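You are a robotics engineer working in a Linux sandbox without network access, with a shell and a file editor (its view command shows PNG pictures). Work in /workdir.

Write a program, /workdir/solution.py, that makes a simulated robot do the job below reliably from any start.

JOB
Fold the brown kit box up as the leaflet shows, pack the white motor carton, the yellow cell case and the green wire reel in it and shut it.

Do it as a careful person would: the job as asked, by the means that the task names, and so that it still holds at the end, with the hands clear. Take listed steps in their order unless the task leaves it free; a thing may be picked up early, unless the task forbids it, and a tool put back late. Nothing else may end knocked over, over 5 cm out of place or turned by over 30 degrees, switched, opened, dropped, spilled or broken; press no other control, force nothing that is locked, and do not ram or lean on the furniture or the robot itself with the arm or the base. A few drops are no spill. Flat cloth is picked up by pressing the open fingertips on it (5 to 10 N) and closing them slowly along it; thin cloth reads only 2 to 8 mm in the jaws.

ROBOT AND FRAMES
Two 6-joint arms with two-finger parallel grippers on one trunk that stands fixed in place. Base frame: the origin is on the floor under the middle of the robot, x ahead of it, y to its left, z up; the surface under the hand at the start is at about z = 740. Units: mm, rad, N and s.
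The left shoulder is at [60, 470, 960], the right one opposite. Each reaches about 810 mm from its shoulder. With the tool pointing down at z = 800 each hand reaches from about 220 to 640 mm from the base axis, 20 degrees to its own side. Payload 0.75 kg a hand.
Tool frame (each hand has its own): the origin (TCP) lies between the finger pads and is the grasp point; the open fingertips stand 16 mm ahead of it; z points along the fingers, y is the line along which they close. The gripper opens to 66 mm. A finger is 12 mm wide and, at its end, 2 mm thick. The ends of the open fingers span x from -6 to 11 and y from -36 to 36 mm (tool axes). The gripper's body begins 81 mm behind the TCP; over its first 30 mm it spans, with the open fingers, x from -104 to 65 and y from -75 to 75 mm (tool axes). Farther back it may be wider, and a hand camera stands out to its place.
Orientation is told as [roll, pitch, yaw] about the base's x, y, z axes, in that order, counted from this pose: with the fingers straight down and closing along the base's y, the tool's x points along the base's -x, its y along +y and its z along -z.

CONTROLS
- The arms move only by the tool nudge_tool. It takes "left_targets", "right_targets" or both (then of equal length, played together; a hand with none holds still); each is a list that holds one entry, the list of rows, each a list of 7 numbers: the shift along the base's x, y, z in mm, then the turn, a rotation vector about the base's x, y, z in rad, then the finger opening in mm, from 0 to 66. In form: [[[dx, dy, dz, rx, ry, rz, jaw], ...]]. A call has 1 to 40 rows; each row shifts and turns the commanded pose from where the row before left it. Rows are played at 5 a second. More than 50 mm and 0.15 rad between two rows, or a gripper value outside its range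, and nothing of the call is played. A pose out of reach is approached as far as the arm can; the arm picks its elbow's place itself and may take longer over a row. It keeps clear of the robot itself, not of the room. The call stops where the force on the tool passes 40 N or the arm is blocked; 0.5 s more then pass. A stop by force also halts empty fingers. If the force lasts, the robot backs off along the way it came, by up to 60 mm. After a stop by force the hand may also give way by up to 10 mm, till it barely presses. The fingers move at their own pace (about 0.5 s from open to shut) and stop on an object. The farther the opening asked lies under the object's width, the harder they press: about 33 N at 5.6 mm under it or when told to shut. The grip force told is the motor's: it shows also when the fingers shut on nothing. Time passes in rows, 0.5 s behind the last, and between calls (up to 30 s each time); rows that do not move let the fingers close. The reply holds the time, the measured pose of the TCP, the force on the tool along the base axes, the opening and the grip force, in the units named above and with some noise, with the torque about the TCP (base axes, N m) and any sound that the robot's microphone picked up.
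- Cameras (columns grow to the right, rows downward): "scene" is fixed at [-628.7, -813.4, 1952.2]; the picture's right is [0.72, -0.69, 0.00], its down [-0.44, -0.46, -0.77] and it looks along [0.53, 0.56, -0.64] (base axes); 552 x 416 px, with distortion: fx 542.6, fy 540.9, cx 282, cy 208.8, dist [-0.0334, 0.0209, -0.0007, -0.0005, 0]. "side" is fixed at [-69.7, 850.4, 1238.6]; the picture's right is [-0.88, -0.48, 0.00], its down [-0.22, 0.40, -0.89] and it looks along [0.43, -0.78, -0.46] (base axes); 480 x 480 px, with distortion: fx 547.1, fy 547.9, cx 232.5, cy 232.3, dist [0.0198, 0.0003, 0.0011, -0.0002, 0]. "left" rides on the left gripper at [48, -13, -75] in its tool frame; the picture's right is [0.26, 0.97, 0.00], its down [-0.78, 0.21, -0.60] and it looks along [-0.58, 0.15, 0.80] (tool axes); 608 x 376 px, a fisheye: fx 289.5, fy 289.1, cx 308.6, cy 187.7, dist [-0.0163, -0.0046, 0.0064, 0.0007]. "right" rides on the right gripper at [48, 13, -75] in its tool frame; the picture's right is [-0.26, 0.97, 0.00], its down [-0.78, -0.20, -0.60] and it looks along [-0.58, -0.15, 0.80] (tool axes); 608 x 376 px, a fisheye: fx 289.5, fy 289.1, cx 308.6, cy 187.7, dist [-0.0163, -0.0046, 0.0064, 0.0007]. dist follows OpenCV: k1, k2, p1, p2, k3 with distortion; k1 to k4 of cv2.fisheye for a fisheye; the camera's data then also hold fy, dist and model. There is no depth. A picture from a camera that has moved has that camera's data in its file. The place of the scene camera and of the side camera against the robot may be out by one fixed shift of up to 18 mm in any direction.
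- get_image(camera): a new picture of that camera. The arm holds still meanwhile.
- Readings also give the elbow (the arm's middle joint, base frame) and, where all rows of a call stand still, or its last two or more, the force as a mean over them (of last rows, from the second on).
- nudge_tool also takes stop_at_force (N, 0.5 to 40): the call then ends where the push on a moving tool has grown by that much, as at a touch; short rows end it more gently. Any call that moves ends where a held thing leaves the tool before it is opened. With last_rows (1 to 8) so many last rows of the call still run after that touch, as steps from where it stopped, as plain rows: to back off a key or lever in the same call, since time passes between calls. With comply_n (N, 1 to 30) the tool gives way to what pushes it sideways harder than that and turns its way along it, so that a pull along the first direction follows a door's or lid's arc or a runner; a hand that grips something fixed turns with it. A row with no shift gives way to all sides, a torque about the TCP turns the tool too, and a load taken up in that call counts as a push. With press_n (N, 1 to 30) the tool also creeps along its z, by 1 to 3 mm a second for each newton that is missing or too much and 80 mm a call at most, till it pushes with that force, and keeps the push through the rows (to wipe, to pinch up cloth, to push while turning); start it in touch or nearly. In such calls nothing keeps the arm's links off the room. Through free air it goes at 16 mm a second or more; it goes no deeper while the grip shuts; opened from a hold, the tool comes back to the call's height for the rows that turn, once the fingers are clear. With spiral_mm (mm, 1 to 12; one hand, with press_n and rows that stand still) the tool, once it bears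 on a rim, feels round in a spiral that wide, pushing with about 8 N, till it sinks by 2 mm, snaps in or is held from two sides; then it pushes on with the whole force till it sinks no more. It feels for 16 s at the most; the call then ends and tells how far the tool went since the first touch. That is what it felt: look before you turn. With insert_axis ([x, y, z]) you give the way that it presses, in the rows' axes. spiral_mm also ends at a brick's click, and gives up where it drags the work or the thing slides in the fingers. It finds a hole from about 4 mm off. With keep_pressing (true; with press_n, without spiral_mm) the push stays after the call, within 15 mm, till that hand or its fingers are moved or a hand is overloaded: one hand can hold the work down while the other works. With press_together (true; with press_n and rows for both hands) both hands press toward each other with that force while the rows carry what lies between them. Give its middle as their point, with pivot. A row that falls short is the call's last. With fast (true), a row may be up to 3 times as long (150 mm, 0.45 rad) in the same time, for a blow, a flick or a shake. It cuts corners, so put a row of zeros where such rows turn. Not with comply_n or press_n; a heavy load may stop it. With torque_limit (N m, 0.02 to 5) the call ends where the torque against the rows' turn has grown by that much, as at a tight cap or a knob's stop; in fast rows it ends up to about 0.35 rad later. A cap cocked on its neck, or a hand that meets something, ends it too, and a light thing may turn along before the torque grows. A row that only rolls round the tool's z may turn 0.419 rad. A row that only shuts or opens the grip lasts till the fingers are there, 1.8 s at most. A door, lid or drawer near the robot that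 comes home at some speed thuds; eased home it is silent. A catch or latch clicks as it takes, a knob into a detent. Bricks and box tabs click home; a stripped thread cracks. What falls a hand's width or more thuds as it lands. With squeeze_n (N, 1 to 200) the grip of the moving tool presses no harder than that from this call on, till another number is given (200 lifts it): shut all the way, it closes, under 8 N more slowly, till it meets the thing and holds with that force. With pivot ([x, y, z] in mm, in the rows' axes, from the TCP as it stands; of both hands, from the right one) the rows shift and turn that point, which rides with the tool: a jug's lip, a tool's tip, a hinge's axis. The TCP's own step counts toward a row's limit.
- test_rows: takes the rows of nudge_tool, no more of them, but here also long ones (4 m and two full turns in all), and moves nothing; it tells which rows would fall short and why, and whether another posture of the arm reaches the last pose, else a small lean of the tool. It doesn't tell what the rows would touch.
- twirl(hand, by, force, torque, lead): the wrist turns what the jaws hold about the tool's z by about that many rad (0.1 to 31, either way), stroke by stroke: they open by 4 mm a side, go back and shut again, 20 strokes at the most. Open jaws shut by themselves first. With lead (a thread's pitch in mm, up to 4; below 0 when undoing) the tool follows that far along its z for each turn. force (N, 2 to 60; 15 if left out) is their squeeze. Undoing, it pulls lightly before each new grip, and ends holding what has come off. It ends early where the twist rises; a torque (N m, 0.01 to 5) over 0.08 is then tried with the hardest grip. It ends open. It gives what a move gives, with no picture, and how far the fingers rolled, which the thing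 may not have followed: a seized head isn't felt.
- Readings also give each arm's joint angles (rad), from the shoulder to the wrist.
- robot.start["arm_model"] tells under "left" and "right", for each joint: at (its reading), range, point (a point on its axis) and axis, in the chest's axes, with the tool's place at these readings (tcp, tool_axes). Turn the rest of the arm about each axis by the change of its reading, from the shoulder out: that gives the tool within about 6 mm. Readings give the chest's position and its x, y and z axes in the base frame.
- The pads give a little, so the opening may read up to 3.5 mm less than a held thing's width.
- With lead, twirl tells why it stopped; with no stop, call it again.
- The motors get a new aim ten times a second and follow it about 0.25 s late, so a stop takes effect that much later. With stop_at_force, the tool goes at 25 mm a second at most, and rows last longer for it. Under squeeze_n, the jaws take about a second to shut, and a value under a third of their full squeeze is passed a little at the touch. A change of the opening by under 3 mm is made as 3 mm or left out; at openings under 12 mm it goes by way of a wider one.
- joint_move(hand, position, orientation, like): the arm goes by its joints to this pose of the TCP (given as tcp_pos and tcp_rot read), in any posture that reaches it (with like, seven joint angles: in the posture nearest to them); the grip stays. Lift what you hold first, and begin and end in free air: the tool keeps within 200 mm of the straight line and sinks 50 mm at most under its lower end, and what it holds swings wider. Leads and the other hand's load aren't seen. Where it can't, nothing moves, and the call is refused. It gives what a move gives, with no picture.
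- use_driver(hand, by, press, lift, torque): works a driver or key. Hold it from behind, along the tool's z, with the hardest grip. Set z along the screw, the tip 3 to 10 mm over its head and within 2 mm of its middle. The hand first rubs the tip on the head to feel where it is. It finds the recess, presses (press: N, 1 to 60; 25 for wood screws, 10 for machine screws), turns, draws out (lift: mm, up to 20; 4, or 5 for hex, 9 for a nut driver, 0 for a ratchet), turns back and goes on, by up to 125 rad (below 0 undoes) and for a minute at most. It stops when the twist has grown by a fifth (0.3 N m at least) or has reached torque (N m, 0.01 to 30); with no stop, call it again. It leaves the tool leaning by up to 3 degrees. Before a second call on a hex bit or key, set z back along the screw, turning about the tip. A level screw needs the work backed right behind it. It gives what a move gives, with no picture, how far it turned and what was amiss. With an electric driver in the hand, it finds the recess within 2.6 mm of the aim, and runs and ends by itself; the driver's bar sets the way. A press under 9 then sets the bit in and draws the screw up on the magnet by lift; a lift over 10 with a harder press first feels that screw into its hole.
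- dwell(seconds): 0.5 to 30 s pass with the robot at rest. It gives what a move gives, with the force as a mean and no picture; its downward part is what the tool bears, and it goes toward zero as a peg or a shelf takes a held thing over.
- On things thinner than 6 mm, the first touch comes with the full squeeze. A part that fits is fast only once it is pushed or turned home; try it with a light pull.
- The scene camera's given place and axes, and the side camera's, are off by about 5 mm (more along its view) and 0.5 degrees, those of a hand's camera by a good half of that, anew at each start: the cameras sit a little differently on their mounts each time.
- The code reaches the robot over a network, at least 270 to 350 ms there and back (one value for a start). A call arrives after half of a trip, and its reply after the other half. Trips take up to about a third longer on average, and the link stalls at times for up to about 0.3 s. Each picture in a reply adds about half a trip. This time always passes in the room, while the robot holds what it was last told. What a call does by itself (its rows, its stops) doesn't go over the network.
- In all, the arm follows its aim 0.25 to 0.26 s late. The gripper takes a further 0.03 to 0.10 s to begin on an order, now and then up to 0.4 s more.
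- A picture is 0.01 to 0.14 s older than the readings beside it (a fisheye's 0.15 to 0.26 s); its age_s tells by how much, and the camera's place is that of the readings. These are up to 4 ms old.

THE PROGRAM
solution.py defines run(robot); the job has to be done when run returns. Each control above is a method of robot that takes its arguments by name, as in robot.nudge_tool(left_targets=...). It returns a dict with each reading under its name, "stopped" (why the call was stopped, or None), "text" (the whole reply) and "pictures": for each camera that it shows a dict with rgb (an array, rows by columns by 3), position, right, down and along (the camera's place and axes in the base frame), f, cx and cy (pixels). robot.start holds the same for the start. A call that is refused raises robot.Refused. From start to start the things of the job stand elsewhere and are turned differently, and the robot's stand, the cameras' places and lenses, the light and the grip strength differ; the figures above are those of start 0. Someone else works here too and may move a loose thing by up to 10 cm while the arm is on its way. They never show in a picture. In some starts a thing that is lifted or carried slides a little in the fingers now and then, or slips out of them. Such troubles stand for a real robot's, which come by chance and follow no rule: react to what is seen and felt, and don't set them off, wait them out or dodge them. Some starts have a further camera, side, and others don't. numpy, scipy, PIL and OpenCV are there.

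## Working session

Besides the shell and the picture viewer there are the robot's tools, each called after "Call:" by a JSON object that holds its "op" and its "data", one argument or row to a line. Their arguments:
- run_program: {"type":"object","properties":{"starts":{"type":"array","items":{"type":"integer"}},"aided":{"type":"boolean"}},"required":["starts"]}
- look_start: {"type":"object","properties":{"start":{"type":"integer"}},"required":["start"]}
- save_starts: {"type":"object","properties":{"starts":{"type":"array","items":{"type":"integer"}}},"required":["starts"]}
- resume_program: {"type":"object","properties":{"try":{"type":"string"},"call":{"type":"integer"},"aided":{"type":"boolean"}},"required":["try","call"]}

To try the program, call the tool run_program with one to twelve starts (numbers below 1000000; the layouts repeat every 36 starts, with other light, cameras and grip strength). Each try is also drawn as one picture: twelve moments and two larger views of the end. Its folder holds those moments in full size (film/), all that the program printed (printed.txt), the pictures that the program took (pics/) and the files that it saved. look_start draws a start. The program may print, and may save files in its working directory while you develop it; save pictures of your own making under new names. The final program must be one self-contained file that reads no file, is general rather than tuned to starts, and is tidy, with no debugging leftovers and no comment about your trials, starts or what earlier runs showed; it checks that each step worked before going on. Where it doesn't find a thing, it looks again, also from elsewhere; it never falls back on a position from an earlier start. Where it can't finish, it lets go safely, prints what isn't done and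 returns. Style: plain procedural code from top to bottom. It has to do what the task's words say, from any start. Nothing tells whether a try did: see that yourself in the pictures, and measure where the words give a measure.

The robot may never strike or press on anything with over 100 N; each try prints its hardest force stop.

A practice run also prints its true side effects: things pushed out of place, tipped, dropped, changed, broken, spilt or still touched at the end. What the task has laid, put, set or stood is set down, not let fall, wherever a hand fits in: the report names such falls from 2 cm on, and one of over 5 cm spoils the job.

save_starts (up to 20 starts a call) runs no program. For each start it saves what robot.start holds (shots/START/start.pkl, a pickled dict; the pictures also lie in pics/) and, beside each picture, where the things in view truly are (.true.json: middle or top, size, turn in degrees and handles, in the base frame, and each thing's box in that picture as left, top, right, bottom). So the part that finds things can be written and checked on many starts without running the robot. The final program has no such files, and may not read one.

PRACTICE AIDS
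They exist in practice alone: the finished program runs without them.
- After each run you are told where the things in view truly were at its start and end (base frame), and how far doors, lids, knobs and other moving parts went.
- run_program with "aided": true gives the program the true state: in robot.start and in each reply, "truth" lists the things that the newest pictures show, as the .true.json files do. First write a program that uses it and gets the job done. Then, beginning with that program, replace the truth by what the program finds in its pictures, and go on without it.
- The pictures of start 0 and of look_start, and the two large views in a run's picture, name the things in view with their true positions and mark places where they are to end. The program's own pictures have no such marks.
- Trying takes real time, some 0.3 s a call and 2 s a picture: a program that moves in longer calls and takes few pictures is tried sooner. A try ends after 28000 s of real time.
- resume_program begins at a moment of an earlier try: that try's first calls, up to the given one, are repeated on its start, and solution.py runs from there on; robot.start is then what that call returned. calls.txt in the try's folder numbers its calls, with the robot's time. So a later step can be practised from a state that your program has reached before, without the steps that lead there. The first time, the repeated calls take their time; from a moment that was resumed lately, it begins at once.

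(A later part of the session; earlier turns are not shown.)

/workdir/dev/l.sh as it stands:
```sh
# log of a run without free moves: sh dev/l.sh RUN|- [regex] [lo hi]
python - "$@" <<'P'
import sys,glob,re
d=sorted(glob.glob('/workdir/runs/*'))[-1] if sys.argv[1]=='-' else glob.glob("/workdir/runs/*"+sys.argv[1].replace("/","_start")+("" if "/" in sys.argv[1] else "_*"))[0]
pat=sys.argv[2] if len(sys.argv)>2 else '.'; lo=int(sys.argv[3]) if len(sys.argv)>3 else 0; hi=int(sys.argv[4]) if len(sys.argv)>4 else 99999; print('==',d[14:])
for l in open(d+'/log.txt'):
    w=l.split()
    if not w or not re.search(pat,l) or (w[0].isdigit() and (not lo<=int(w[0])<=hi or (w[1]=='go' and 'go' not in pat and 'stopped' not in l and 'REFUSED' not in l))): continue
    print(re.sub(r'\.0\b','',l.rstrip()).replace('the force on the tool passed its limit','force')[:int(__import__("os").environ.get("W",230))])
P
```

Call:
{"op": "run_program", "data": {
  "starts": [33,17,28,35,2,5,14,20],
  "aided": true
}}

```text
start 33: the program ran to its end; ended at 1350 s after 704 calls; force stops 1, the hardest at 40 N; side effects: none; picture: runs/140_start33/film.png
truly, at the start (base frame, mm): brown kit box middle [442.0, 103.0, 741.0], turned 144.0 degrees; white motor carton middle [517.0, 388.0, 755.0], turned -101.0 degrees; brown kit box inside top [441.0, 102.0, 743.0], turned 144.0 degrees; yellow cell case middle [461.0, -284.0, 751.0], turned 27.0 degrees; green wire reel middle [378.0, 453.0, 754.0], turned 160.0 degrees; brown kit box back wall middle [374.0, 9.0, 741.0], turned to -0.0 degrees (shut 90.0, open 0.0); brown kit box lid middle [309.0, -80.0, 741.0], turned to 0.0 degrees (shut 90.0, open 0.0); brown kit box right back ear middle [285.0, 75.0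, 741.0], turned to 0.0 degrees (shut 90.0, open 0.0); brown kit box left back ear middle [464.0, -56.0, 741.0], turned to 0.0 degrees (shut 90.0, open 0.0); brown kit box right lid wing middle [225.0, -24.0, 741.0], turned to 0.0 degrees (shut 90.0, open 0.0); brown kit box left lid wing middle [388.0, -143.0, 741.0], turned to 0.0 degrees (shut 90.0, open 0.0); brown kit box right side middle [352.0, 169.0, 741.0], turned to 0.0 degrees (shut 90.0, open 0.0); brown kit box left side middle [532.0, 38.0, 741.0], turned to 0.0 degrees (shut 90.0, open 0.0); brown kit box lid flap middle [246.0, -166.0, 741.0], turned to 0.0 degrees (shut 90.0, open 0.0); brown kit box right front ear middle [422.0, 264.0, 741.0], turned to -0.0 degrees (shut 90.0, open 0.0); brown kit box front wall middle [511.0, 197.0, 741.0], turned to -0.0 degrees (shut 90.0, open 0.0)
truly, at the end (base frame, mm): brown kit box middle [466.0, 13.0, 741.0], turned 90.0 degrees; white motor carton middle [486.0, 43.0, 758.0], turned 180.0 degrees; brown kit box inside top [464.0, 13.0, 743.0], turned 90.0 degrees; yellow cell case middle [488.0, -20.0, 754.0], turned 0.0 degrees; green wire reel middle [416.0, 11.0, 757.0], turned 160.0 degrees; brown kit box right lid wing middle [464.0, 95.0, 768.0], turned to 88.0 degrees (shut 90.0, open 0.0); brown kit box right side middle [466.0, 99.0, 766.0], turned to 90.8 degrees (shut 90.0, open 0.0); brown kit box left lid wing middle [464.0, -70.0, 768.0], turned to 88.1 degrees (shut 90.0, open 0.0); brown kit box left side middle [466.0, -73.0, 766.0], turned to 91.3 degrees (shut 90.0, open 0.0); brown kit box right back ear middle [378.0, 71.0, 766.0], turned to 89.7 degrees (shut 90.0, open 0.0); brown kit box left back ear middle [378.0, -46.0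, 765.0], turned to 90.0 degrees (shut 90.0, open 0.0); brown kit box lid middle [461.0, 13.0, 788.0], turned to 91.8 degrees (shut 90.0, open 0.0); brown kit box right front ear middle [555.0, 69.0, 766.0], turned to 89.6 degrees (shut 90.0, open 0.0); brown kit box left front ear middle [554.0, -44.0, 765.0], turned to 89.6 degrees (shut 90.0, open 0.0); brown kit box back wall middle [375.0, 13.0, 766.0], turned to 90.1 degrees (shut 90.0, open 0.0); brown kit box wall top middle [555.0, 13.0, 791.0], turned to 88.8 degrees (shut 90.0, open 0.0)
truly, parts that move: brown kit box back wall turns from 90 (shut) to 0 (open) degrees: -0 at the start, -2.2 to 90.5 on the way, 90.1 at the end; brown kit box lid turns from 90 (shut) to 0 (open) degrees: 0 at the start, -1.1 to 91.8 on the way, 91.8 at the end; brown kit box right back ear turns from 90 (shut) to 0 (open) degrees: 0 at the start, -73.2 to 154.4 on the way, 89.7 at the end; brown kit box left back ear turns from 90 (shut) to 0 (open) degrees: 0 at the start, -73.5 to 158.2 on the way, 90 at the end; brown kit box right lid wing turns from 90 (shut) to 0 (open) degrees: 0 at the start, 0 to 128.6 on the way, 88 at the end; brown kit box left lid wing turns from 90 (shut) to 0 (open) degrees: 0 at the start, 0 to 128.3 on the way, 88.1 at the end; brown kit box right side turns from 90 (shut) to 0 (open) degrees: 0 at the start, 0 to 159.3 on the way, 90.8 at the end; brown kit box left side turns from 90 (shut) to 0 (open) degrees: 0 at the start, 0 to 159.5 on the way, 91.3 at the end
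folding the side- panel: stopped in row 26 (right hand): the force on the tool passed its limit at 40 N (the readings are from after the stop); the commanded pose is now the measured one
packing the motor carton: the motor carton is not in the fingers
The box is folded, packed and shut.

start 17: the program ran to its end; ended at 1200 s after 612 calls; force stops 0; side effects: none; picture: runs/140_start17/film.png
truly, at the start (base frame, mm): brown kit box middle [399.0, 87.0, 741.0], turned 161.0 degrees; white motor carton middle [550.0, 373.0, 755.0], turned -135.0 degrees; brown kit box inside top [398.0, 85.0, 743.0], turned 161.0 degrees; yellow cell case middle [480.0, -291.0, 751.0], turned -75.0 degrees; green wire reel middle [351.0, 408.0, 754.0], turned 50.0 degrees; brown kit box back wall middle [361.0, -23.0, 741.0], turned to -0.0 degrees (shut 90.0, open 0.0); brown kit box lid middle [326.0, -128.0, 741.0], turned to 0.0 degrees (shut 90.0, open 0.0); brown kit box left back ear middle [467.0, -58.0, 741.0], turned to 0.0 degrees (shut 90.0, open 0.0); brown kit box right back ear middle [256.0, 13.0, 741.0], turned to 0.0 degrees (shut 90.0, open 0.0); brown kit box left lid wing middle [420.0, -164.0, 741.0], turned to 0.0 degrees (shut 90.0, open 0.0); brown kit box right lid wing middle [229.0, -99.0, 741.0], turned to 0.0 degrees (shut 90.0, open 0.0); brown kit box inner wall middle [454.0, 250.0, 741.0], turned to 0.0 degrees (shut 90.0, open 0.0); brown kit box wall top middle [445.0, 224.0, 741.0], turned to -0.0 degrees (shut 90.0, open 0.0); brown kit box front wall middle [436.0, 197.0, 741.0], turned to -0.0 degrees (shut 90.0, open 0.0); brown kit box right front ear middle [331.0, 234.0, 741.0], turned to -0.0 degrees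 (shut 90.0, open 0.0); brown kit box lid flap middle [291.0, -229.0, 741.0], turned to 0.0 degrees (shut 90.0, open 0.0)
truly, at the end (base frame, mm): brown kit box middle [463.0, 13.0, 741.0], turned 90.0 degrees; white motor carton middle [482.0, 46.0, 758.0], turned 0.0 degrees; brown kit box inside top [461.0, 13.0, 743.0], turned 90.0 degrees; yellow cell case middle [484.0, -17.0, 754.0], turned 180.0 degrees; green wire reel middle [411.0, 14.0, 757.0], turned 65.0 degrees; brown kit box right lid wing middle [461.0, 96.0, 769.0], turned to 88.0 degrees (shut 90.0, open 0.0); brown kit box right side middle [463.0, 99.0, 766.0], turned to 90.5 degrees (shut 90.0, open 0.0); brown kit box left lid wing middle [461.0, -70.0, 769.0], turned to 88.1 degrees (shut 90.0, open 0.0); brown kit box left side middle [463.0, -73.0, 766.0], turned to 91.3 degrees (shut 90.0, open 0.0); brown kit box right back ear middle [375.0, 72.0, 766.0], turned to 89.6 degrees (shut 90.0, open 0.0); brown kit box left back ear middle [375.0, -45.0, 765.0], turned to 89.6 degrees (shut 90.0, open 0.0); brown kit box right front ear middle [552.0, 70.0, 766.0], turned to 89.6 degrees (shut 90.0, open 0.0); brown kit box lid middle [458.0, 13.0, 788.0], turned to 91.9 degrees (shut 90.0, open 0.0); brown kit box left front ear middle [551.0, -44.0, 765.0], turned to 89.6 degrees (shut 90.0, open 0.0); brown kit box back wall middle [371.0, 13.0, 766.0], turned to 89.7 degrees (shut 90.0, open 0.0); brown kit box wall top middle [552.0, 13.0, 791.0], turned to 86.7 degrees (shut 90.0, open 0.0)
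truly, parts that move: brown kit box back wall turns from 90 (shut) to 0 (open) degrees: -0 at the start, -2.3 to 90.5 on the way, 89.7 at the end; brown kit box lid turns from 90 (shut) to 0 (open) degrees: 0 at the start, -1.2 to 92 on the way, 91.9 at the end; brown kit box left back ear turns from 90 (shut) to 0 (open) degrees: 0 at the start, -75 to 154.7 on the way, 89.6 at the end; brown kit box right back ear turns from 90 (shut) to 0 (open) degrees: 0 at the start, -73.2 to 155 on the way, 89.6 at the end; brown kit box left lid wing turns from 90 (shut) to 0 (open) degrees: 0 at the start, 0 to 128.7 on the way, 88.1 at the end; brown kit box right lid wing turns from 90 (shut) to 0 (open) degrees: 0 at the start, 0 to 128.8 on the way, 88 at the end; brown kit box inner wall turns from 90 (shut) to 0 (open) degrees: 0 at the start, 0 to 139.5 on the way, 92.5 at the end; brown kit box wall top turns from 90 (shut) to 0 (open) degrees: -0 at the start, -0 to 90.3 on the way, 86.7 at the end
The box is folded, packed and shut.

start 28: the program ran to its end; ended at 1278 s after 659 calls; force stops 0; side effects: none; picture: runs/140_start28/film.png
truly, at the start (base frame, mm): brown kit box middle [487.0, 108.0, 741.0], turned -174.0 degrees; white motor carton middle [480.0, 397.0, 755.0], turned 179.0 degrees; brown kit box inside top [487.0, 106.0, 743.0], turned -174.0 degrees; yellow cell case middle [549.0, -291.0, 751.0], turned 93.0 degrees; green wire reel middle [377.0, 510.0, 754.0], turned -12.0 degrees; brown kit box right back ear middle [387.0, -18.0, 741.0], turned to 0.0 degrees (shut 90.0, open 0.0); brown kit box right lid wing middle [408.0, -131.0, 741.0], turned to 0.0 degrees (shut 90.0, open 0.0); brown kit box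 right side middle [376.0, 97.0, 741.0], turned to 0.0 degrees (shut 90.0, open 0.0); brown kit box back wall middle [498.0, -8.0, 741.0], turned to -0.0 degrees (shut 90.0, open 0.0); brown kit box lid middle [509.0, -118.0, 741.0], turned to 0.0 degrees (shut 90.0, open 0.0); brown kit box inner wall middle [470.0, 279.0, 741.0], turned to 0.0 degrees (shut 90.0, open 0.0); brown kit box wall top middle [473.0, 252.0, 741.0], turned to -0.0 degrees (shut 90.0, open 0.0); brown kit box front wall middle [475.0, 224.0, 741.0], turned to -0.0 degrees (shut 90.0, open 0.0); brown kit box right front ear middle [365.0, 214.0, 741.0], turned to -0.0 degrees (shut 90.0, open 0.0); brown kit box left back ear middle [608.0, 4.0, 741.0], turned to 0.0 degrees (shut 90.0, open 0.0); brown kit box lid flap middle [519.0, -224.0, 741.0], turned to 0.0 degrees (shut 90.0, open 0.0)
truly, at the end (base frame, mm): brown kit box middle [462.0, 22.0, 741.0], turned 92.0 degrees; white motor carton middle [475.0, 54.0, 758.0], turned 1.0 degrees; brown kit box inside top [460.0, 22.0, 743.0], turned 92.0 degrees; yellow cell case middle [481.0, -10.0, 754.0], turned 1.0 degrees; green wire reel middle [407.0, 22.0, 757.0], turned -10.0 degrees; brown kit box right side middle [459.0, 109.0, 766.0], turned to 90.3 degrees (shut 90.0, open 0.0); brown kit box right lid wing middle [457.0, 105.0, 768.0], turned to 87.9 degrees (shut 90.0, open 0.0); brown kit box left lid wing middle [462.0, -60.0, 768.0], turned to 88.1 degrees (shut 90.0, open 0.0); brown kit box left side middle [465.0, -63.0, 766.0], turned to 91.3 degrees (shut 90.0, open 0.0); brown kit box right back ear middle [372.0, 79.0, 766.0], turned to 89.7 degrees (shut 90.0, open 0.0); brown kit box left back ear middle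 [376.0, -39.0, 765.0], turned to 89.7 degrees (shut 90.0, open 0.0); brown kit box right front ear middle [549.0, 82.0, 766.0], turned to 89.6 degrees (shut 90.0, open 0.0); brown kit box lid middle [457.0, 22.0, 788.0], turned to 91.8 degrees (shut 90.0, open 0.0); brown kit box left front ear middle [552.0, -31.0, 765.0], turned to 89.6 degrees (shut 90.0, open 0.0); brown kit box back wall middle [371.0, 20.0, 766.0], turned to 90.1 degrees (shut 90.0, open 0.0); brown kit box wall top middle [550.0, 25.0, 791.0], turned to 89.9 degrees (shut 90.0, open 0.0)
truly, parts that move: brown kit box right back ear turns from 90 (shut) to 0 (open) degrees: 0 at the start, -72.7 to 154.1 on the way, 89.7 at the end; brown kit box right lid wing turns from 90 (shut) to 0 (open) degrees: 0 at the start, 0 to 129.6 on the way, 87.9 at the end; brown kit box right side turns from 90 (shut) to 0 (open) degrees: 0 at the start, 0 to 159.2 on the way, 90.3 at the end; brown kit box back wall turns from 90 (shut) to 0 (open) degrees: -0 at the start, -2.3 to 90.5 on the way, 90.1 at the end; brown kit box lid turns from 90 (shut) to 0 (open) degrees: 0 at the start, -1.2 to 91.8 on the way, 91.8 at the end; brown kit box inner wall turns from 90 (shut) to 0 (open) degrees: 0 at the start, 0 to 138.9 on the way, 89.3 at the end; brown kit box wall top turns from 90 (shut) to 0 (open) degrees: -0 at the start, -0.1 to 94.2 on the way, 89.9 at the end; brown kit box front wall turns from 90 (shut) to 0 (open) degrees: -0 at the start, -8.8 to 90.7 on the way, 89.4 at the end
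moving the cell case aside: the cell case is not in the fingers
folding the side+ panel: the side+ panel slipped from the fingers
The box is folded, packed and shut.

start 35: the program ran to its end; ended at 1337 s after 698 calls; force stops 0; side effects: none; picture: runs/140_start35/film.png
truly, at the start (base frame, mm): brown kit box middle [448.0, -92.0, 741.0], turned 25.0 degrees; white motor carton middle [588.0, 508.0, 755.0], turned -163.0 degrees; brown kit box inside top [448.0, -90.0, 743.0], turned 25.0 degrees; yellow cell case middle [533.0, -349.0, 751.0], turned 58.0 degrees; green wire reel middle [360.0, 354.0, 754.0], turned 59.0 degrees; brown kit box left side middle [348.0, -139.0, 741.0], turned to 0.0 degrees (shut 90.0, open 0.0); brown kit box left back ear middle [299.0, -34.0, 741.0], turned to 0.0 degrees (shut 90.0, open 0.0); brown kit box back wall middle [399.0, 13.0, 741.0], turned to -0.0 degrees (shut 90.0, open 0.0); brown kit box left front ear middle [398.0, -245.0, 741.0], turned to -0.0 degrees (shut 90.0, open 0.0); brown kit box lid middle [352.0, 114.0, 741.0], turned to 0.0 degrees (shut 90.0, open 0.0); brown kit box left lid wing middle [259.0, 74.0, 741.0], turned to 0.0 degrees (shut 90.0, open 0.0); brown kit box lid flap middle [307.0, 210.0, 741.0], turned to 0.0 degrees (shut 90.0, open 0.0); brown kit box front wall middle [498.0, -197.0, 741.0], turned to -0.0 degrees (shut 90.0, open 0.0); brown kit box right lid wing middle [442.0, 160.0, 741.0], turned to 0.0 degrees (shut 90.0, open 0.0); brown kit box right side middle [549.0, -45.0, 741.0], turned to 0.0 degrees (shut 90.0, open 0.0); brown kit box wall top middle [510.0, -222.0, 741.0], turned to -0.0 degrees (shut 90.0, open 0.0)
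truly, at the end (base frame, mm): brown kit box middle [466.0, -17.0, 741.0], turned 90.0 degrees; white motor carton middle [486.0, 13.0, 758.0], turned 180.0 degrees; brown kit box inside top [465.0, -17.0, 743.0], turned 90.0 degrees; yellow cell case middle [484.0, -51.0, 754.0], turned 180.0 degrees; green wire reel middle [411.0, -18.0, 757.0], turned -122.0 degrees; brown kit box left side middle [466.0, -103.0, 766.0], turned to 90.6 degrees (shut 90.0, open 0.0); brown kit box left lid wing middle [464.0, -100.0, 768.0], turned to 88.0 degrees (shut 90.0, open 0.0); brown kit box right side middle [467.0, 69.0, 766.0], turned to 91.3 degrees (shut 90.0, open 0.0); brown kit box right lid wing middle [464.0, 65.0, 768.0], turned to 88.1 degrees (shut 90.0, open 0.0); brown kit box left back ear middle [378.0, -75.0, 766.0], turned to 89.7 degrees (shut 90.0, open 0.0); brown kit box right back ear middle [378.0, 42.0, 765.0], turned to 89.7 degrees (shut 90.0, open 0.0); brown kit box left front ear middle [554.0, -75.0, 766.0], turned to 89.6 degrees (shut 90.0, open 0.0); brown kit box lid middle [461.0, -17.0, 788.0], turned to 91.8 degrees (shut 90.0, open 0.0); brown kit box right front ear middle [555.0, 39.0, 765.0], turned to 89.6 degrees (shut 90.0, open 0.0); brown kit box back wall middle [375.0, -17.0, 766.0], turned to 90.1 degrees (shut 90.0, open 0.0); brown kit box wall top middle [555.0, -18.0, 791.0], turned to 87.8 degrees (shut 90.0, open 0.0)
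truly, parts that move: brown kit box left side turns from 90 (shut) to 0 (open) degrees: 0 at the start, 0 to 159.7 on the way, 90.6 at the end; brown kit box left back ear turns from 90 (shut) to 0 (open) degrees: 0 at the start, -74.4 to 154.1 on the way, 89.7 at the end; brown kit box back wall turns from 90 (shut) to 0 (open) degrees: -0 at the start, -2.3 to 90.5 on the way, 90.1 at the end; brown kit box left front ear turns from 90 (shut) to 0 (open) degrees: -0 at the start, -74.4 to 154.5 on the way, 89.6 at the end; brown kit box lid turns from 90 (shut) to 0 (open) degrees: 0 at the start, -1.2 to 91.9 on the way, 91.8 at the end; brown kit box left lid wing turns from 90 (shut) to 0 (open) degrees: 0 at the start, 0 to 128.9 on the way, 88 at the end; brown kit box lid flap turns from 90 (shut) to 0 (open) degrees: 0 at the start, 0 to 171.8 on the way, 95.2 at the end; brown kit box front wall turns from 90 (shut) to 0 (open) degrees: -0 at the start, -5.3 to 90.7 on the way, 89.4 at the end
folding the side- panel: the side- panel slipped from the fingers
The box is folded, packed and shut.

start 2: the program ran to its end; ended at 1218 s after 624 calls; force stops 0; side effects: none; picture: runs/140_start2/film.png
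truly, at the start (base frame, mm): brown kit box middle [444.0, 108.0, 741.0], turned 154.0 degrees; white motor carton middle [338.0, 338.0, 755.0], turned -93.0 degrees; brown kit box inside top [443.0, 106.0, 743.0], turned 154.0 degrees; yellow cell case middle [401.0, -481.0, 751.0], turned -117.0 degrees; green wire reel middle [618.0, 366.0, 754.0], turned 153.0 degrees; brown kit box right side middle [344.0, 156.0, 741.0], turned to 0.0 degrees (shut 90.0, open 0.0); brown kit box right front ear middle [396.0, 262.0, 741.0], turned to -0.0 degrees (shut 90.0, open 0.0); brown kit box front wall middle [495.0, 212.0, 741.0], turned to -0.0 degrees (shut 90.0, open 0.0); brown kit box wall top middle [507.0, 237.0, 741.0], turned to -0.0 degrees (shut 90.0, open 0.0); brown kit box inner wall middle [519.0, 262.0, 741.0], turned to 0.0 degrees (shut 90.0, open 0.0); brown kit box right back ear middle [293.0, 52.0, 741.0], turned to 0.0 degrees (shut 90.0, open 0.0); brown kit box right lid wing middle [252.0, -55.0, 741.0], turned to 0.0 degrees (shut 90.0, open 0.0); brown kit box lid middle [344.0, -97.0, 741.0], turned to 0.0 degrees (shut 90.0, open 0.0); brown kit box back wall middle [393.0, 3.0, 741.0], turned to -0.0 degrees (shut 90.0, open 0.0); brown kit box lid flap middle [297.0, -192.0, 741.0], turned to 0.0 degrees (shut 90.0, open 0.0); brown kit box left side middle [544.0, 59.0, 741.0], turned to 0.0 degrees (shut 90.0, open 0.0)
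truly, at the end (base frame, mm): brown kit box middle [465.0, 20.0, 741.0], turned 91.0 degrees; white motor carton middle [482.0, 53.0, 758.0], turned -178.0 degrees; brown kit box inside top [464.0, 20.0, 743.0], turned 91.0 degrees; yellow cell case middle [488.0, -9.0, 754.0], turned -180.0 degrees; green wire reel middle [413.0, 18.0, 757.0], turned 168.0 degrees; brown kit box right lid wing middle [461.0, 103.0, 769.0], turned to 88.0 degrees (shut 90.0, open 0.0); brown kit box right side middle [464.0, 106.0, 766.0], turned to 90.6 degrees (shut 90.0, open 0.0); brown kit box left lid wing middle [465.0, -63.0, 769.0], turned to 88.1 degrees (shut 90.0, open 0.0); brown kit box left side middle [467.0, -66.0, 766.0], turned to 91.3 degrees (shut 90.0, open 0.0); brown kit box right back ear middle [376.0, 77.0, 766.0], turned to 89.6 degrees (shut 90.0, open 0.0); brown kit box left back ear middle [378.0, -40.0, 765.0], turned to 89.6 degrees (shut 90.0, open 0.0); brown kit box lid middle [460.0, 20.0, 788.0], turned to 91.8 degrees (shut 90.0, open 0.0); brown kit box right front ear middle [553.0, 79.0, 766.0], turned to 89.6 degrees (shut 90.0, open 0.0); brown kit box left front ear middle [555.0, -35.0, 765.0], turned to 89.6 degrees (shut 90.0, open 0.0); brown kit box back wall middle [374.0, 18.0, 766.0], turned to 89.8 degrees (shut 90.0, open 0.0); brown kit box wall top middle [554.0, 22.0, 791.0], turned to 90.5 degrees (shut 90.0, open 0.0)
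truly, parts that move: brown kit box right side turns from 90 (shut) to 0 (open) degrees: 0 at the start, 0 to 159.5 on the way, 90.6 at the end; brown kit box right front ear turns from 90 (shut) to 0 (open) degrees: -0 at the start, -73.8 to 154.6 on the way, 89.6 at the end; brown kit box front wall turns from 90 (shut) to 0 (open) degrees: -0 at the start, -7.1 to 90.7 on the way, 89.4 at the end; brown kit box wall top turns from 90 (shut) to 0 (open) degrees: -0 at the start, -0.2 to 95 on the way, 90.5 at the end; brown kit box inner wall turns from 90 (shut) to 0 (open) degrees: 0 at the start, 0 to 139.8 on the way, 88.7 at the end; brown kit box right back ear turns from 90 (shut) to 0 (open) degrees: 0 at the start, -73.7 to 154.3 on the way, 89.6 at the end; brown kit box right lid wing turns from 90 (shut) to 0 (open) degrees: 0 at the start, 0 to 129.1 on the way, 88 at the end; brown kit box lid turns from 90 (shut) to 0 (open) degrees: 0 at the start, -1.2 to 92.1 on the way, 91.8 at the end
The box is folded, packed and shut.

start 5: the program ran to its end; ended at 1389 s after 731 calls; force stops 2, the hardest at 40 N; side effects: none; picture: runs/140_start5/film.png
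truly, at the start (base frame, mm): brown kit box middle [467.0, 64.0, 741.0], turned 0.0 degrees; white motor carton middle [645.0, 442.0, 755.0], turned 177.0 degrees; brown kit box inside top [467.0, 66.0, 743.0], turned 0.0 degrees; yellow cell case middle [516.0, -276.0, 751.0], turned -17.0 degrees; green wire reel middle [476.0, 453.0, 754.0], turned 57.0 degrees; brown kit box left front ear middle [356.0, -54.0, 741.0], turned to -0.0 degrees (shut 90.0, open 0.0); brown kit box left side middle [356.0, 64.0, 741.0], turned to 0.0 degrees (shut 90.0, open 0.0); brown kit box front wall middle [467.0, -52.0, 741.0], turned to -0.0 degrees (shut 90.0, open 0.0); brown kit box wall top middle [467.0, -80.0, 741.0], turned to -0.0 degrees (shut 90.0, open 0.0); brown kit box inner wall middle [467.0, -108.0, 741.0], turned to 0.0 degrees (shut 90.0, open 0.0); brown kit box lid flap middle [467.0, 398.0, 741.0], turned to 0.0 degrees (shut 90.0, open 0.0); brown kit box lid middle [467.0, 291.0, 741.0], turned to 0.0 degrees (shut 90.0, open 0.0); brown kit box left lid wing middle [365.0, 294.0, 741.0], turned to 0.0 degrees (shut 90.0, open 0.0); brown kit box right lid wing middle [568.0, 295.0, 741.0], turned to 0.0 degrees (shut 90.0, open 0.0); brown kit box left back ear middle [356.0, 180.0, 741.0], turned to 0.0 degrees (shut 90.0, open 0.0); brown kit box right front ear middle [578.0, -54.0, 741.0], turned to -0.0 degrees (shut 90.0, open 0.0)
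truly, at the end (base frame, mm): brown kit box middle [458.0, -17.0, 741.0], turned 90.0 degrees; white motor carton middle [478.0, 14.0, 758.0], turned 180.0 degrees; brown kit box inside top [456.0, -17.0, 743.0], turned 90.0 degrees; yellow cell case middle [474.0, -50.0, 754.0], turned 179.0 degrees; green wire reel middle [404.0, -13.0, 757.0], turned 56.0 degrees; brown kit box left lid wing middle [455.0, -99.0, 769.0], turned to 88.1 degrees (shut 90.0, open 0.0); brown kit box left side middle [457.0, -103.0, 766.0], turned to 91.2 degrees (shut 90.0, open 0.0); brown kit box right lid wing middle [456.0, 66.0, 769.0], turned to 88.1 degrees (shut 90.0, open 0.0); brown kit box right side middle [459.0, 69.0, 766.0], turned to 91.3 degrees (shut 90.0, open 0.0); brown kit box left back ear middle [369.0, -74.0, 765.0], turned to 89.6 degrees (shut 90.0, open 0.0); brown kit box right back ear middle [370.0, 42.0, 765.0], turned to 89.6 degrees (shut 90.0, open 0.0); brown kit box left front ear middle [546.0, -74.0, 765.0], turned to 89.6 degrees (shut 90.0, open 0.0); brown kit box lid middle [453.0, -17.0, 788.0], turned to 91.7 degrees (shut 90.0, open 0.0); brown kit box right front ear middle [547.0, 39.0, 765.0], turned to 89.6 degrees (shut 90.0, open 0.0); brown kit box back wall middle [366.0, -16.0, 766.0], turned to 90.0 degrees (shut 90.0, open 0.0); brown kit box wall top middle [547.0, -17.0, 791.0], turned to 87.3 degrees (shut 90.0, open 0.0)
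truly, parts that move: brown kit box left front ear turns from 90 (shut) to 0 (open) degrees: -0 at the start, -75 to 154.9 on the way, 89.6 at the end; brown kit box left side turns from 90 (shut) to 0 (open) degrees: 0 at the start, 0 to 159.9 on the way, 91.2 at the end; brown kit box front wall turns from 90 (shut) to 0 (open) degrees: -0 at the start, -7.1 to 90.7 on the way, 89.4 at the end; brown kit box wall top turns from 90 (shut) to 0 (open) degrees: -0 at the start, -0.1 to 94.3 on the way, 87.3 at the end; brown kit box inner wall turns from 90 (shut) to 0 (open) degrees: 0 at the start, 0 to 139.6 on the way, 91.8 at the end; brown kit box lid flap turns from 90 (shut) to 0 (open) degrees: 0 at the start, 0 to 162.9 on the way, 94.3 at the end; brown kit box lid turns from 90 (shut) to 0 (open) degrees: 0 at the start, -1.1 to 91.8 on the way, 91.7 at the end; brown kit box left lid wing turns from 90 (shut) to 0 (open) degrees: 0 at the start, 0 to 129.2 on the way, 88.1 at the end
folding the side- panel: stopped in row 26 (left hand): the force on the tool passed its limit at 40 N (the readings are from after the stop); the commanded pose is now the measured one
pressing the tabs home: stopped in row 3 (left hand): the force on the tool passed its limit at 40 N (the readings are from after the stop); the commanded pose is now the measured one
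The box is folded, packed and shut.

start 14: the program ran to its end; ended at 1417 s after 756 calls; force stops 0; side effects: none; picture: runs/140_start14/film.png
truly, at the start (base frame, mm): brown kit box middle [398.0, -18.0, 741.0], turned 173.0 degrees; white motor carton middle [512.0, 276.0, 755.0], turned -154.0 degrees; brown kit box inside top [398.0, -20.0, 743.0], turned 173.0 degrees; yellow cell case middle [334.0, -409.0, 751.0], turned -22.0 degrees; green wire reel middle [361.0, 366.0, 754.0], turned 20.0 degrees; brown kit box back wall middle [385.0, -133.0, 741.0], turned to -0.0 degrees (shut 90.0, open 0.0); brown kit box right back ear middle [274.0, -120.0, 741.0], turned to 0.0 degrees (shut 90.0, open 0.0); brown kit box right front ear middle [301.0, 111.0, 741.0], turned to -0.0 degrees (shut 90.0, open 0.0); brown kit box inner wall middle [418.0, 153.0, 741.0], turned to 0.0 degrees (shut 90.0, open 0.0); brown kit box wall top middle [415.0, 125.0, 741.0], turned to -0.0 degrees (shut 90.0, open 0.0); brown kit box front wall middle [411.0, 98.0, 741.0], turned to -0.0 degrees (shut 90.0, open 0.0); brown kit box lid middle [372.0, -244.0, 741.0], turned to 0.0 degrees (shut 90.0, open 0.0); brown kit box right lid wing middle [271.0, -235.0, 741.0], turned to 0.0 degrees (shut 90.0, open 0.0); brown kit box right side middle [288.0, -5.0, 741.0], turned to 0.0 degrees (shut 90.0, open 0.0); brown kit box left back ear middle [495.0, -146.0, 741.0], turned to 0.0 degrees (shut 90.0, open 0.0); brown kit box left lid wing middle [472.0, -259.0, 741.0], turned to 0.0 degrees (shut 90.0, open 0.0)
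truly, at the end (base frame, mm): brown kit box middle [472.0, 14.0, 741.0], turned 91.0 degrees; white motor carton middle [489.0, 46.0, 758.0], turned -179.0 degrees; brown kit box inside top [470.0, 14.0, 743.0], turned 91.0 degrees; yellow cell case middle [488.0, -19.0, 754.0], turned -179.0 degrees; green wire reel middle [420.0, 12.0, 757.0], turned 36.0 degrees; brown kit box right side middle [470.0, 100.0, 766.0], turned to 90.5 degrees (shut 90.0, open 0.0); brown kit box right lid wing middle [468.0, 96.0, 768.0], turned to 87.9 degrees (shut 90.0, open 0.0); brown kit box left lid wing middle [471.0, -69.0, 768.0], turned to 88.1 degrees (shut 90.0, open 0.0); brown kit box left side middle [473.0, -72.0, 766.0], turned to 91.2 degrees (shut 90.0, open 0.0); brown kit box right back ear middle [383.0, 71.0, 766.0], turned to 89.6 degrees (shut 90.0, open 0.0); brown kit box left back ear middle [385.0, -46.0, 765.0], turned to 89.6 degrees (shut 90.0, open 0.0); brown kit box right front ear middle [559.0, 72.0, 766.0], turned to 89.6 degrees (shut 90.0, open 0.0); brown kit box lid middle [467.0, 14.0, 788.0], turned to 91.9 degrees (shut 90.0, open 0.0); box leaflet middle [707.0, -140.0, 873.0], turned -93.0 degrees; brown kit box left front ear middle [561.0, -41.0, 765.0], turned to 89.6 degrees (shut 90.0, open 0.0); brown kit box back wall middle [380.0, 12.0, 766.0], turned to 90.0 degrees (shut 90.0, open 0.0)
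truly, parts that move: brown kit box back wall turns from 90 (shut) to 0 (open) degrees: -0 at the start, -2.2 to 90.5 on the way, 90 at the end; brown kit box right back ear turns from 90 (shut) to 0 (open) degrees: 0 at the start, -76.3 to 154.4 on the way, 89.6 at the end; brown kit box right front ear turns from 90 (shut) to 0 (open) degrees: -0 at the start, -76.4 to 154.5 on the way, 89.6 at the end; brown kit box inner wall turns from 90 (shut) to 0 (open) degrees: 0 at the start, 0 to 138.8 on the way, 88.9 at the end; brown kit box wall top turns from 90 (shut) to 0 (open) degrees: -0 at the start, -0.1 to 94.6 on the way, 90.3 at the end; brown kit box front wall turns from 90 (shut) to 0 (open) degrees: -0 at the start, -5.5 to 90.7 on the way, 89.4 at the end; brown kit box lid turns from 90 (shut) to 0 (open) degrees: 0 at the start, -1.1 to 92 on the way, 91.9 at the end; brown kit box right lid wing turns from 90 (shut) to 0 (open) degrees: 0 at the start, 0 to 128.2 on the way, 87.9 at the end
folding the side+ panel: the side+ panel slipped from the fingers
folding the side+ panel: the side+ panel slipped from the fingers
folding the side+ panel: the side+ panel slipped from the fingers
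folding the side+ panel: the side+ panel slipped from the fingers
The box is folded, packed and shut.

start 20: the program ran to its end; ended at 1378 s after 744 calls; force stops 2, the hardest at 40 N; side effects: none; picture: runs/140_start20/film.png
truly, at the start (base frame, mm): brown kit box middle [470.0, 195.0, 741.0], turned 156.0 degrees; white motor carton middle [656.0, 337.0, 755.0], turned 106.0 degrees; brown kit box inside top [469.0, 194.0, 743.0], turned 156.0 degrees; yellow cell case middle [459.0, -307.0, 751.0], turned -147.0 degrees; green wire reel middle [365.0, 370.0, 754.0], turned -65.0 degrees; brown kit box right lid wing middle [283.0, 26.0, 741.0], turned to 0.0 degrees (shut 90.0, open 0.0); brown kit box lid middle [377.0, -12.0, 741.0], turned to 0.0 degrees (shut 90.0, open 0.0); brown kit box lid flap middle [333.0, -109.0, 741.0], turned to 0.0 degrees (shut 90.0, open 0.0); brown kit box right back ear middle [321.0, 135.0, 741.0], turned to 0.0 degrees (shut 90.0, open 0.0); brown kit box back wall middle [422.0, 89.0, 741.0], turned to -0.0 degrees (shut 90.0, open 0.0); brown kit box right front ear middle [417.0, 348.0, 741.0], turned to -0.0 degrees (shut 90.0, open 0.0); brown kit box left lid wing middle [468.0, -57.0, 741.0], turned to 0.0 degrees (shut 90.0, open 0.0); brown kit box right side middle [368.0, 241.0, 741.0], turned to 0.0 degrees (shut 90.0, open 0.0); brown kit box wall top middle [529.0, 327.0, 741.0], turned to -0.0 degrees (shut 90.0, open 0.0); brown kit box front wall middle [517.0, 301.0, 741.0], turned to -0.0 degrees (shut 90.0, open 0.0); brown kit box inner wall middle [540.0, 352.0, 741.0], turned to 0.0 degrees (shut 90.0, open 0.0)
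truly, at the end (base frame, mm): brown kit box middle [454.0, 12.0, 741.0], turned 92.0 degrees; white motor carton middle [472.0, 45.0, 758.0], turned 1.0 degrees; brown kit box inside top [452.0, 12.0, 743.0], turned 92.0 degrees; yellow cell case middle [476.0, -18.0, 754.0], turned -178.0 degrees; green wire reel middle [403.0, 11.0, 757.0], turned -60.0 degrees; brown kit box right lid wing middle [449.0, 95.0, 769.0], turned to 88.0 degrees (shut 90.0, open 0.0); brown kit box right side middle [451.0, 98.0, 766.0], turned to 91.1 degrees (shut 90.0, open 0.0); brown kit box left lid wing middle [454.0, -70.0, 769.0], turned to 88.1 degrees (shut 90.0, open 0.0); brown kit box left side middle [456.0, -73.0, 766.0], turned to 91.3 degrees (shut 90.0, open 0.0); brown kit box right back ear middle [364.0, 68.0, 765.0], turned to 89.6 degrees (shut 90.0, open 0.0); brown kit box left back ear middle [367.0, -48.0, 765.0], turned to 89.6 degrees (shut 90.0, open 0.0); brown kit box right front ear middle [541.0, 72.0, 765.0], turned to 89.6 degrees (shut 90.0, open 0.0); brown kit box lid middle [449.0, 12.0, 788.0], turned to 91.7 degrees (shut 90.0, open 0.0); brown kit box left front ear middle [544.0, -42.0, 765.0], turned to 89.6 degrees (shut 90.0, open 0.0); brown kit box back wall middle [362.0, 10.0, 766.0], turned to 90.0 degrees (shut 90.0, open 0.0); brown kit box wall top middle [542.0, 15.0, 791.0], turned to 89.5 degrees (shut 90.0, open 0.0)
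truly, parts that move: brown kit box right lid wing turns from 90 (shut) to 0 (open) degrees: 0 at the start, 0 to 128.7 on the way, 88 at the end; brown kit box lid turns from 90 (shut) to 0 (open) degrees: 0 at the start, -1.1 to 91.8 on the way, 91.7 at the end; brown kit box lid flap turns from 90 (shut) to 0 (open) degrees: 0 at the start, 0 to 168.5 on the way, 97.1 at the end; brown kit box right back ear turns from 90 (shut) to 0 (open) degrees: 0 at the start, -75.5 to 154.5 on the way, 89.6 at the end; brown kit box back wall turns from 90 (shut) to 0 (open) degrees: -0 at the start, -2.2 to 90.5 on the way, 90 at the end; brown kit box right front ear turns from 90 (shut) to 0 (open) degrees: -0 at the start, -75.6 to 154.1 on the way, 89.6 at the end; brown kit box left lid wing turns from 90 (shut) to 0 (open) degrees: 0 at the start, 0 to 128.7 on the way, 88.1 at the end; brown kit box right side turns from 90 (shut) to 0 (open) degrees: 0 at the start, 0 to 160 on the way, 91.1 at the end
moving the wire reel aside: the wire reel is not in the fingers
pressing the tabs home: the robot has eased off
pressing the tabs home: stopped in row 2 (right hand): the force on the tool passed its limit at 40 N (the readings are from after the stop); the commanded pose is now the measured one
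pressing the tabs home: stopped in row 3 (right hand): the force on the tool passed its limit at 40 N (the readings are from after the stop); the commanded pose is now the measured one
The box is folded, packed and shut.
```

```bash
cd /workdir; for s in 33 17 28 35 2 5 14 20; do W=400 sh dev/l.sh 140/$s "LOOK \('(back'|front')" | sed -E 's/side[+-]=[-0-9/?]+ //g; s/[fb]ear[+-]=[-0-9/?]+ ?//g' | cut -c1-190 | grep -v "^$"; done | cut -c1-175
```

```text
== 140_start33
388 LOOK ('front',) [441.5 37.4 180.1] err [-1 3.7 -0.1] front=90/89 top=94/92 inner=83/87 
425 LOOK ('back',) [421.5 56.9 180.7] err [-1 3.4 0] front=90/89 top=94/89 inner=83/90 back=40/41 lid=18/17 wing+=7/0 
441 LOOK ('back',) [424 -13.6 116.8] err [-1.8 3.6 -0.1] front=90/89 top=94/89 inner=83/90? back=40/40 lid=18/17 
466 LOOK ('back', 'wing+') [424.2 -14.1 116.3] err [-2 2.7 -0.1] front=90/89 top=94/89 inner=83/90? back=43/40 lid=12/15 wing+=71/73 
497 LOOK ('back', 'flap') [431.9 -16.2 115.4] err [-1.4 3.8 0.3] front=90/89? top=94/89 inner=83/90? back=39/42 lid=20/17 flap=91/97 wing+=72/73 
513 LOOK ('back',) [421.5 -14.2 116.4] err [-1.6 3.4 0.1] front=90/89? top=94/89 inner=83/90? back=40/41 lid=18/17 flap=91/97 wing+=72/73 
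538 LOOK ('back', 'wing-') [422.1 -14.6 116.1] err [-1.3 3.6 0.2] front=90/89 top=94/89 inner=83/90? back=40/42 lid=20/17 flap=91/97 wing+=72/73 wing-=74/73
554 LOOK ('back',) [457.3 12.1 90.7] err [-1.7 3.7 -0.1] front=90/89? top=94/89 inner=83/90? back=40/41 lid=19/17 flap=91/97 wing+=69/73 wing-=72/73
665 LOOK ('back',) [465 12.4 90.4] err [-0.8 4.3 0.4] front=90/89? top=94/89? inner=83/90? back=89/90 lid=71/68 flap=91/97 wing+=90/89 wing-=91/90
679 LOOK ('back',) [465.8 12.9 90] err [-1.6 3.3 0.5] front=90/89? top=94/89 inner=83/90? back=90/90 lid=92/90 flap=91/97? wing+=78/88 wing-=78/88
699 LOOK ('back',) [466 12.9 90] err [-2.3 3.5 0.5] front=90/89? top=94/89 inner=83/90? back=91/90 lid=94/92 flap=91/97? wing+=85/88 wing-=82/88
== 140_start17
337 LOOK ('front',) [444.4 41.7 181] err [-5.9 1.5 0.2] front=91/89 top=88/90 inner=93/90 
374 LOOK ('back',) [421.8 58.8 181.2] err [-5.8 1.1 0.1] front=91/89 top=88/87 inner=93/92 back=41/41 lid=17/17 
390 LOOK ('back',) [424.5 -13.5 115.9] err [-6.5 1.6 0.2] front=91/89? top=88/87 inner=93/92? back=40/40 lid=16/17 
415 LOOK ('back', 'wing+') [424.7 -14.9 115.8] err [-6.2 2.1 0.1] front=91/89? top=88/87 inner=93/92? back=40/41 lid=18/17 wing+=72/73 
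444 LOOK ('back', 'flap') [427.3 -14.2 115.7] err [-6.1 1.9 0.2] front=91/89? top=88/87 inner=93/92? back=41/42 lid=19/18 flap=91/96 wing+=72/73 
469 LOOK ('back', 'wing-') [427.5 -14.8 115.6] err [-6.3 2 0.3] front=91/89? top=88/87 inner=93/92? back=41/42 lid=19/17 flap=91/96 wing+=72/73 wing-=78/73
485 LOOK ('back',) [460.3 13.7 89.9] err [-6.9 1.8 0.1] front=91/89? top=88/87 inner=93/92? back=41/40 lid=17/17 flap=91/96 wing+=68/73 wing-=71/73
573 LOOK ('back',) [463 12.9 90] err [-4.8 1.9 0.4] front=91/89? top=88/87? inner=93/92? back=88/90 lid=72/69 flap=91/95 wing+=90/88 wing-=91/90
587 LOOK ('back',) [463 12.8 90] err [-7 1.6 0.7] front=91/89? top=88/87 inner=93/92? back=91/90 lid=91/90 flap=91/95? wing+=76/88 wing-=77/88
607 LOOK ('back',) [463 13 90] err [-7.7 1.7 0.6] front=91/89? top=88/87 inner=93/92? back=91/90 lid=91/92 flap=91/95? wing+=78/88 wing-=78/88
== 140_start28
382 LOOK ('front',) [436.7 50.2 182.1] err [0.1 -7.3 -0.9] front=92/89 top=89/93 inner=91/86 
419 LOOK ('back',) [415.1 67.3 182] err [0.4 -7.4 -0.8] front=92/89 top=89/90 inner=91/89 back=41/41 lid=17/16 
435 LOOK ('back',) [420.4 -5.1 117.2] err [-1.1 -7 -0.9] front=92/89? top=89/90 inner=91/89? back=39/39 lid=17/16 
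460 LOOK ('back', 'wing+') [421.3 -6.3 117.4] err [-1.4 -7.3 -1.1] front=92/89? top=89/90 inner=91/89? back=41/40 lid=15/16 wing+=72/74 
491 LOOK ('back', 'flap') [423.9 -5.9 116.7] err [-1.5 -7.3 -1] front=92/89? top=89/90 inner=91/89? back=41/39 lid=14/16 flap=94/94 wing+=71/74 
516 LOOK ('back', 'wing-') [424.5 -6.9 116.6] err [-1.7 -6.9 -0.8] front=92/89? top=89/90 inner=91/89? back=42/42 lid=17/17 flap=94/94 wing+=72/74 wing-=73/73
532 LOOK ('back',) [457.4 22.3 91.6] err [-1.3 -7.5 -1] front=92/89? top=89/90 inner=91/89? back=41/41 lid=18/17 flap=94/94 wing+=70/74 wing-=71/73
620 LOOK ('back',) [461.5 22.2 91.7] err [0.3 -7.7 -0.7] front=92/89? top=89/90? inner=91/89? back=89/90 lid=70/68 flap=94/94 wing+=89/88 wing-=91/90
634 LOOK ('back',) [462 22.4 91.7] err [-0.2 -8.3 -0.7] front=92/89? top=89/90 inner=91/89? back=89/90 lid=92/90 flap=94/94? wing+=75/88 wing-=88/88
654 LOOK ('back',) [462 22.5 91.8] err [-2.1 -8 -0.7] front=92/89? top=89/90 inner=91/89? back=91/90 lid=90/92 flap=94/94? wing+=77/88 wing-=78/88
== 140_start35
421 LOOK ('front',) [446.5 46 179.6] err [-7.8 -3.1 -0.4] front=90/89 top=86/90 inner=93/89 
458 LOOK ('back',) [422.4 63.4 180.9] err [-7.5 -3.5 -0.1] front=90/89 top=86/88 inner=93/91 back=40/41 lid=18/17 
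474 LOOK ('back',) [427.6 -9.7 116.5] err [-8.8 -2.5 -0.1] front=90/89? top=86/88 inner=93/91? back=41/40 lid=16/17 
499 LOOK ('back', 'wing+') [427.2 -10.2 116] err [-7.9 -2.4 -0.2] front=90/89? top=86/88 inner=93/91? back=40/41 lid=19/17 wing+=71/73 
530 LOOK ('back', 'flap') [430.9 -8.3 115.8] err [-8.6 -3 -0.1] front=90/89? top=86/88 inner=93/91? back=41/39 lid=15/17 flap=95/96 wing+=70/73 
555 LOOK ('back', 'wing-') [431.5 -8.6 115.5] err [-8.6 -2.3 -0.2] front=90/89? top=86/88 inner=93/91? back=42/41 lid=13/15 flap=95/96 wing+=69/73 wing-=70/73
571 LOOK ('back',) [463 16.6 90.5] err [-9.2 -2.4 -0.1] front=90/89? top=86/88 inner=93/91? back=42/40 lid=13/15 flap=95/96 wing+=69/73 wing-=70/73
659 LOOK ('back',) [466.4 17.2 90.3] err [-7.2 -3.2 -0.2] front=90/89? top=86/88? inner=93/91? back=89/90 lid=71/69 flap=95/96 wing+=91/89 wing-=91/90
673 LOOK ('back',) [466.4 17.3 90.3] err [-8.5 -2.7 -0.2] front=90/89? top=86/88 inner=93/91? back=91/90 lid=92/91 flap=95/96? wing+=90/88 wing-=77/88
693 LOOK ('back',) [466.4 17.3 90.3] err [-9.4 -2.4 -0.2] front=90/89? top=86/88 inner=93/91? back=91/90 lid=94/92 flap=95/96? wing+=90/88 wing-=87/88
== 140_start2
349 LOOK ('front',) [441.9 50.3 180.6] err [-0.7 -5.8 -0.8] front=91/89 top=90/93 inner=90/86 
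386 LOOK ('back',) [417.9 65.8 181.8] err [-0.4 -5.9 -0.8] front=91/89 top=90/91 inner=90/88 back=40/41 lid=18/17 
402 LOOK ('back',) [423.8 -6 117.2] err [-2.4 -5 -0.7] front=91/89 top=90/91 inner=90/88? back=41/40 lid=15/16 
427 LOOK ('back', 'wing+') [423.5 -5.7 117] err [-1.8 -5.3 -0.8] front=91/89? top=90/91 inner=90/88? back=41/41 lid=16/16 wing+=69/73 
456 LOOK ('back', 'flap') [426.1 -5.4 116.8] err [-1.6 -5.1 -0.7] front=91/89? top=90/91 inner=90/88? back=41/42 lid=19/17 flap=90/95 wing+=71/73 
481 LOOK ('back', 'wing-') [426.7 -5.7 116.6] err [-2 -5.3 -0.5] front=91/89? top=90/91 inner=90/88? back=41/41 lid=17/17 flap=90/95 wing+=69/73 wing-=72/73
497 LOOK ('back',) [458 20.3 91.5] err [-1.9 -5.2 -0.7] front=91/89? top=90/91 inner=90/88? back=41/41 lid=17/17 flap=90/95 wing+=69/73 wing-=68/73
585 LOOK ('back',) [463.8 20.3 91.5] err [-0.2 -5.6 -0.5] front=91/89? top=90/91? inner=90/88? back=89/90 lid=70/68 flap=90/95 wing+=91/89 wing-=90/90
599 LOOK ('back',) [465.2 19.9 91.1] err [-2.1 -5.9 -0.5] front=91/89? top=90/91 inner=90/88? back=91/90 lid=90/90 flap=90/95? wing+=87/88 wing-=76/88
619 LOOK ('back',) [465.4 20 91.1] err [-3.7 -5.7 -0.5] front=91/89? top=90/90 inner=90/88? back=93/90 lid=90/92 flap=90/95? wing+=88/88 wing-=88/88
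== 140_start5
456 LOOK ('front',) [437.1 42.7 180.2] err [0.4 -0.3 0] front=91/89 top=85/90 inner=95/89 
493 LOOK ('back',) [416.1 62.4 180.7] err [0.6 -1.2 0] front=91/89 top=85/87 inner=95/92 back=40/41 lid=18/17 
509 LOOK ('back',) [417.7 -11.6 116.1] err [-0.2 -0.3 0.1] front=91/89 top=85/87 inner=95/92? back=38/39 lid=18/16 
534 LOOK ('back', 'wing+') [417.8 -12.3 116] err [-0.3 -0.7 -0.2] front=91/89? top=85/88 inner=95/92? back=42/40 lid=15/16 wing+=71/73 
563 LOOK ('back', 'flap') [421.3 -14.2 115.3] err [-0 -0.3 0.2] front=91/89? top=85/87 inner=95/92? back=41/42 lid=18/17 flap=91/95 wing+=73/73 
588 LOOK ('back', 'wing-') [421.8 -14.6 115.3] err [-0.1 -0.2 0.2] front=91/89? top=85/87 inner=95/92? back=41/42 lid=18/17 flap=91/95 wing+=71/73 wing-=72/73
604 LOOK ('back',) [455.3 16.8 90.1] err [-0.8 -0.4 0.2] front=91/89? top=85/87 inner=95/92? back=41/40 lid=16/17 flap=91/95 wing+=70/73 wing-=68/73
692 LOOK ('back',) [458.1 16.4 90.5] err [1.1 -0.3 0] front=91/89? top=85/87? inner=95/92? back=89/90 lid=71/69 flap=91/95 wing+=91/89 wing-=91/90
706 LOOK ('back',) [457.8 16.9 90.6] err [0.1 -0.6 0.1] front=91/89? top=85/87 inner=95/92? back=90/90 lid=92/90 flap=91/95? wing+=78/88 wing-=78/88
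726 LOOK ('back',) [457.9 16.8 90.6] err [-1.2 -0.4 -0.3] front=91/89? top=85/87 inner=95/92? back=92/90 lid=90/92 flap=91/95? wing+=78/88 wing-=78/88
== 140_start14
481 LOOK ('front',) [444.7 45.6 180.4] err [-8.6 -2.3 -0.2] front=91/89 top=90/93 inner=89/86 
518 LOOK ('back',) [423.1 61.3 180.7] err [-8.6 -2.8 -0.1] front=91/89 top=90/90 inner=89/89 back=41/41 lid=17/17 
534 LOOK ('back',) [430.1 -11.4 116.3] err [-9.8 -2.2 -0.2] front=91/89? top=90/90 inner=89/89? back=41/39 lid=15/17 
559 LOOK ('back', 'wing+') [429.6 -11.4 116] err [-9 -1.7 -0.2] front=91/89? top=90/90 inner=89/89? back=40/41 lid=19/17 wing+=72/72 
588 LOOK ('back', 'flap') [432 -10.9 115.3] err [-9.4 -2 0] front=91/89? top=90/90 inner=89/89? back=41/42 lid=19/17 flap=91/96 wing+=71/72 
613 LOOK ('back', 'wing-') [432.3 -11.8 115.5] err [-9.7 -2.1 -0.1] front=91/89? top=90/90 inner=89/89? back=41/41 lid=18/17 flap=91/96 wing+=70/72 wing-=75/72
629 LOOK ('back',) [466.4 14.3 90.3] err [-10 -2.1 -0] front=91/89? top=90/90? inner=89/89? back=41/40 lid=18/17 flap=91/95 wing+=70/72 wing-=69/72
717 LOOK ('back',) [471.6 13.6 91.1] err [-8 -2.1 0.1] front=91/89? top=90/90? inner=89/89? back=90/90 lid=70/68 flap=91/95 wing+=90/88 wing-=91/90
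731 LOOK ('back',) [471.7 13.5 91] err [-10 -2.2 0.2] front=91/89? top=90/90 inner=89/89? back=92/90 lid=90/91 flap=91/95? wing+=78/88 wing-=78/88
751 LOOK ('back',) [471.8 13.8 91] err [-10.5 -2.4 0.1] front=91/89? top=90/90 inner=89/89? back=92/90 lid=90/92 flap=91/95? wing+=79/88 wing-=79/88
== 140_start20
467 LOOK ('front',) [437.8 40.1 179.3] err [4.5 2.2 -0.2] front=90/89 top=93/92 inner=84/87 
504 LOOK ('back',) [413.1 58.1 180.7] err [4.6 2.1 -0.1] front=90/89 top=93/90 inner=84/90 back=39/41 lid=19/17 
520 LOOK ('back',) [416.8 -13.9 116.7] err [3.6 2.3 -0.1] front=90/89? top=93/90 inner=84/90? back=40/40 lid=16/17 
545 LOOK ('back', 'wing+') [417.3 -14.4 116.5] err [4 2.5 -0.3] front=90/89? top=93/90 inner=84/90? back=41/41 lid=16/16 wing+=71/73 
576 LOOK ('back', 'flap') [421 -14.5 116.1] err [4.1 2.5 0.1] front=90/89? top=93/90 inner=84/90? back=42/41 lid=17/18 flap=94/98 wing+=72/73 
601 LOOK ('back', 'wing-') [421.2 -14.8 116.1] err [4 2.9 0.1] front=90/89? top=93/90 inner=84/90? back=41/42 lid=19/18 flap=94/98 wing+=72/73 wing-=72/73
617 LOOK ('back',) [451.1 13.7 90.8] err [4.1 2.2 -0.2] front=90/89? top=93/90 inner=84/90? back=41/40 lid=18/17 flap=94/98 wing+=69/73 wing-=70/73
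705 LOOK ('back',) [453.6 12.5 91.7] err [5.2 2.9 0.1] front=90/89? top=93/90? inner=84/90? back=89/90 lid=72/69 flap=94/97 wing+=91/89 wing-=90/90
719 LOOK ('back',) [453.8 12.4 91.6] err [4.1 3 0.2] front=90/89? top=93/90 inner=84/90? back=89/90 lid=92/91 flap=94/97? wing+=89/88 wing-=89/88
739 LOOK ('back',) [453.7 12.4 91.5] err [3 3 0.5] front=90/89? top=93/90 inner=84/90? back=91/90 lid=92/92 flap=94/97? wing+=90/88 wing-=89/88
```

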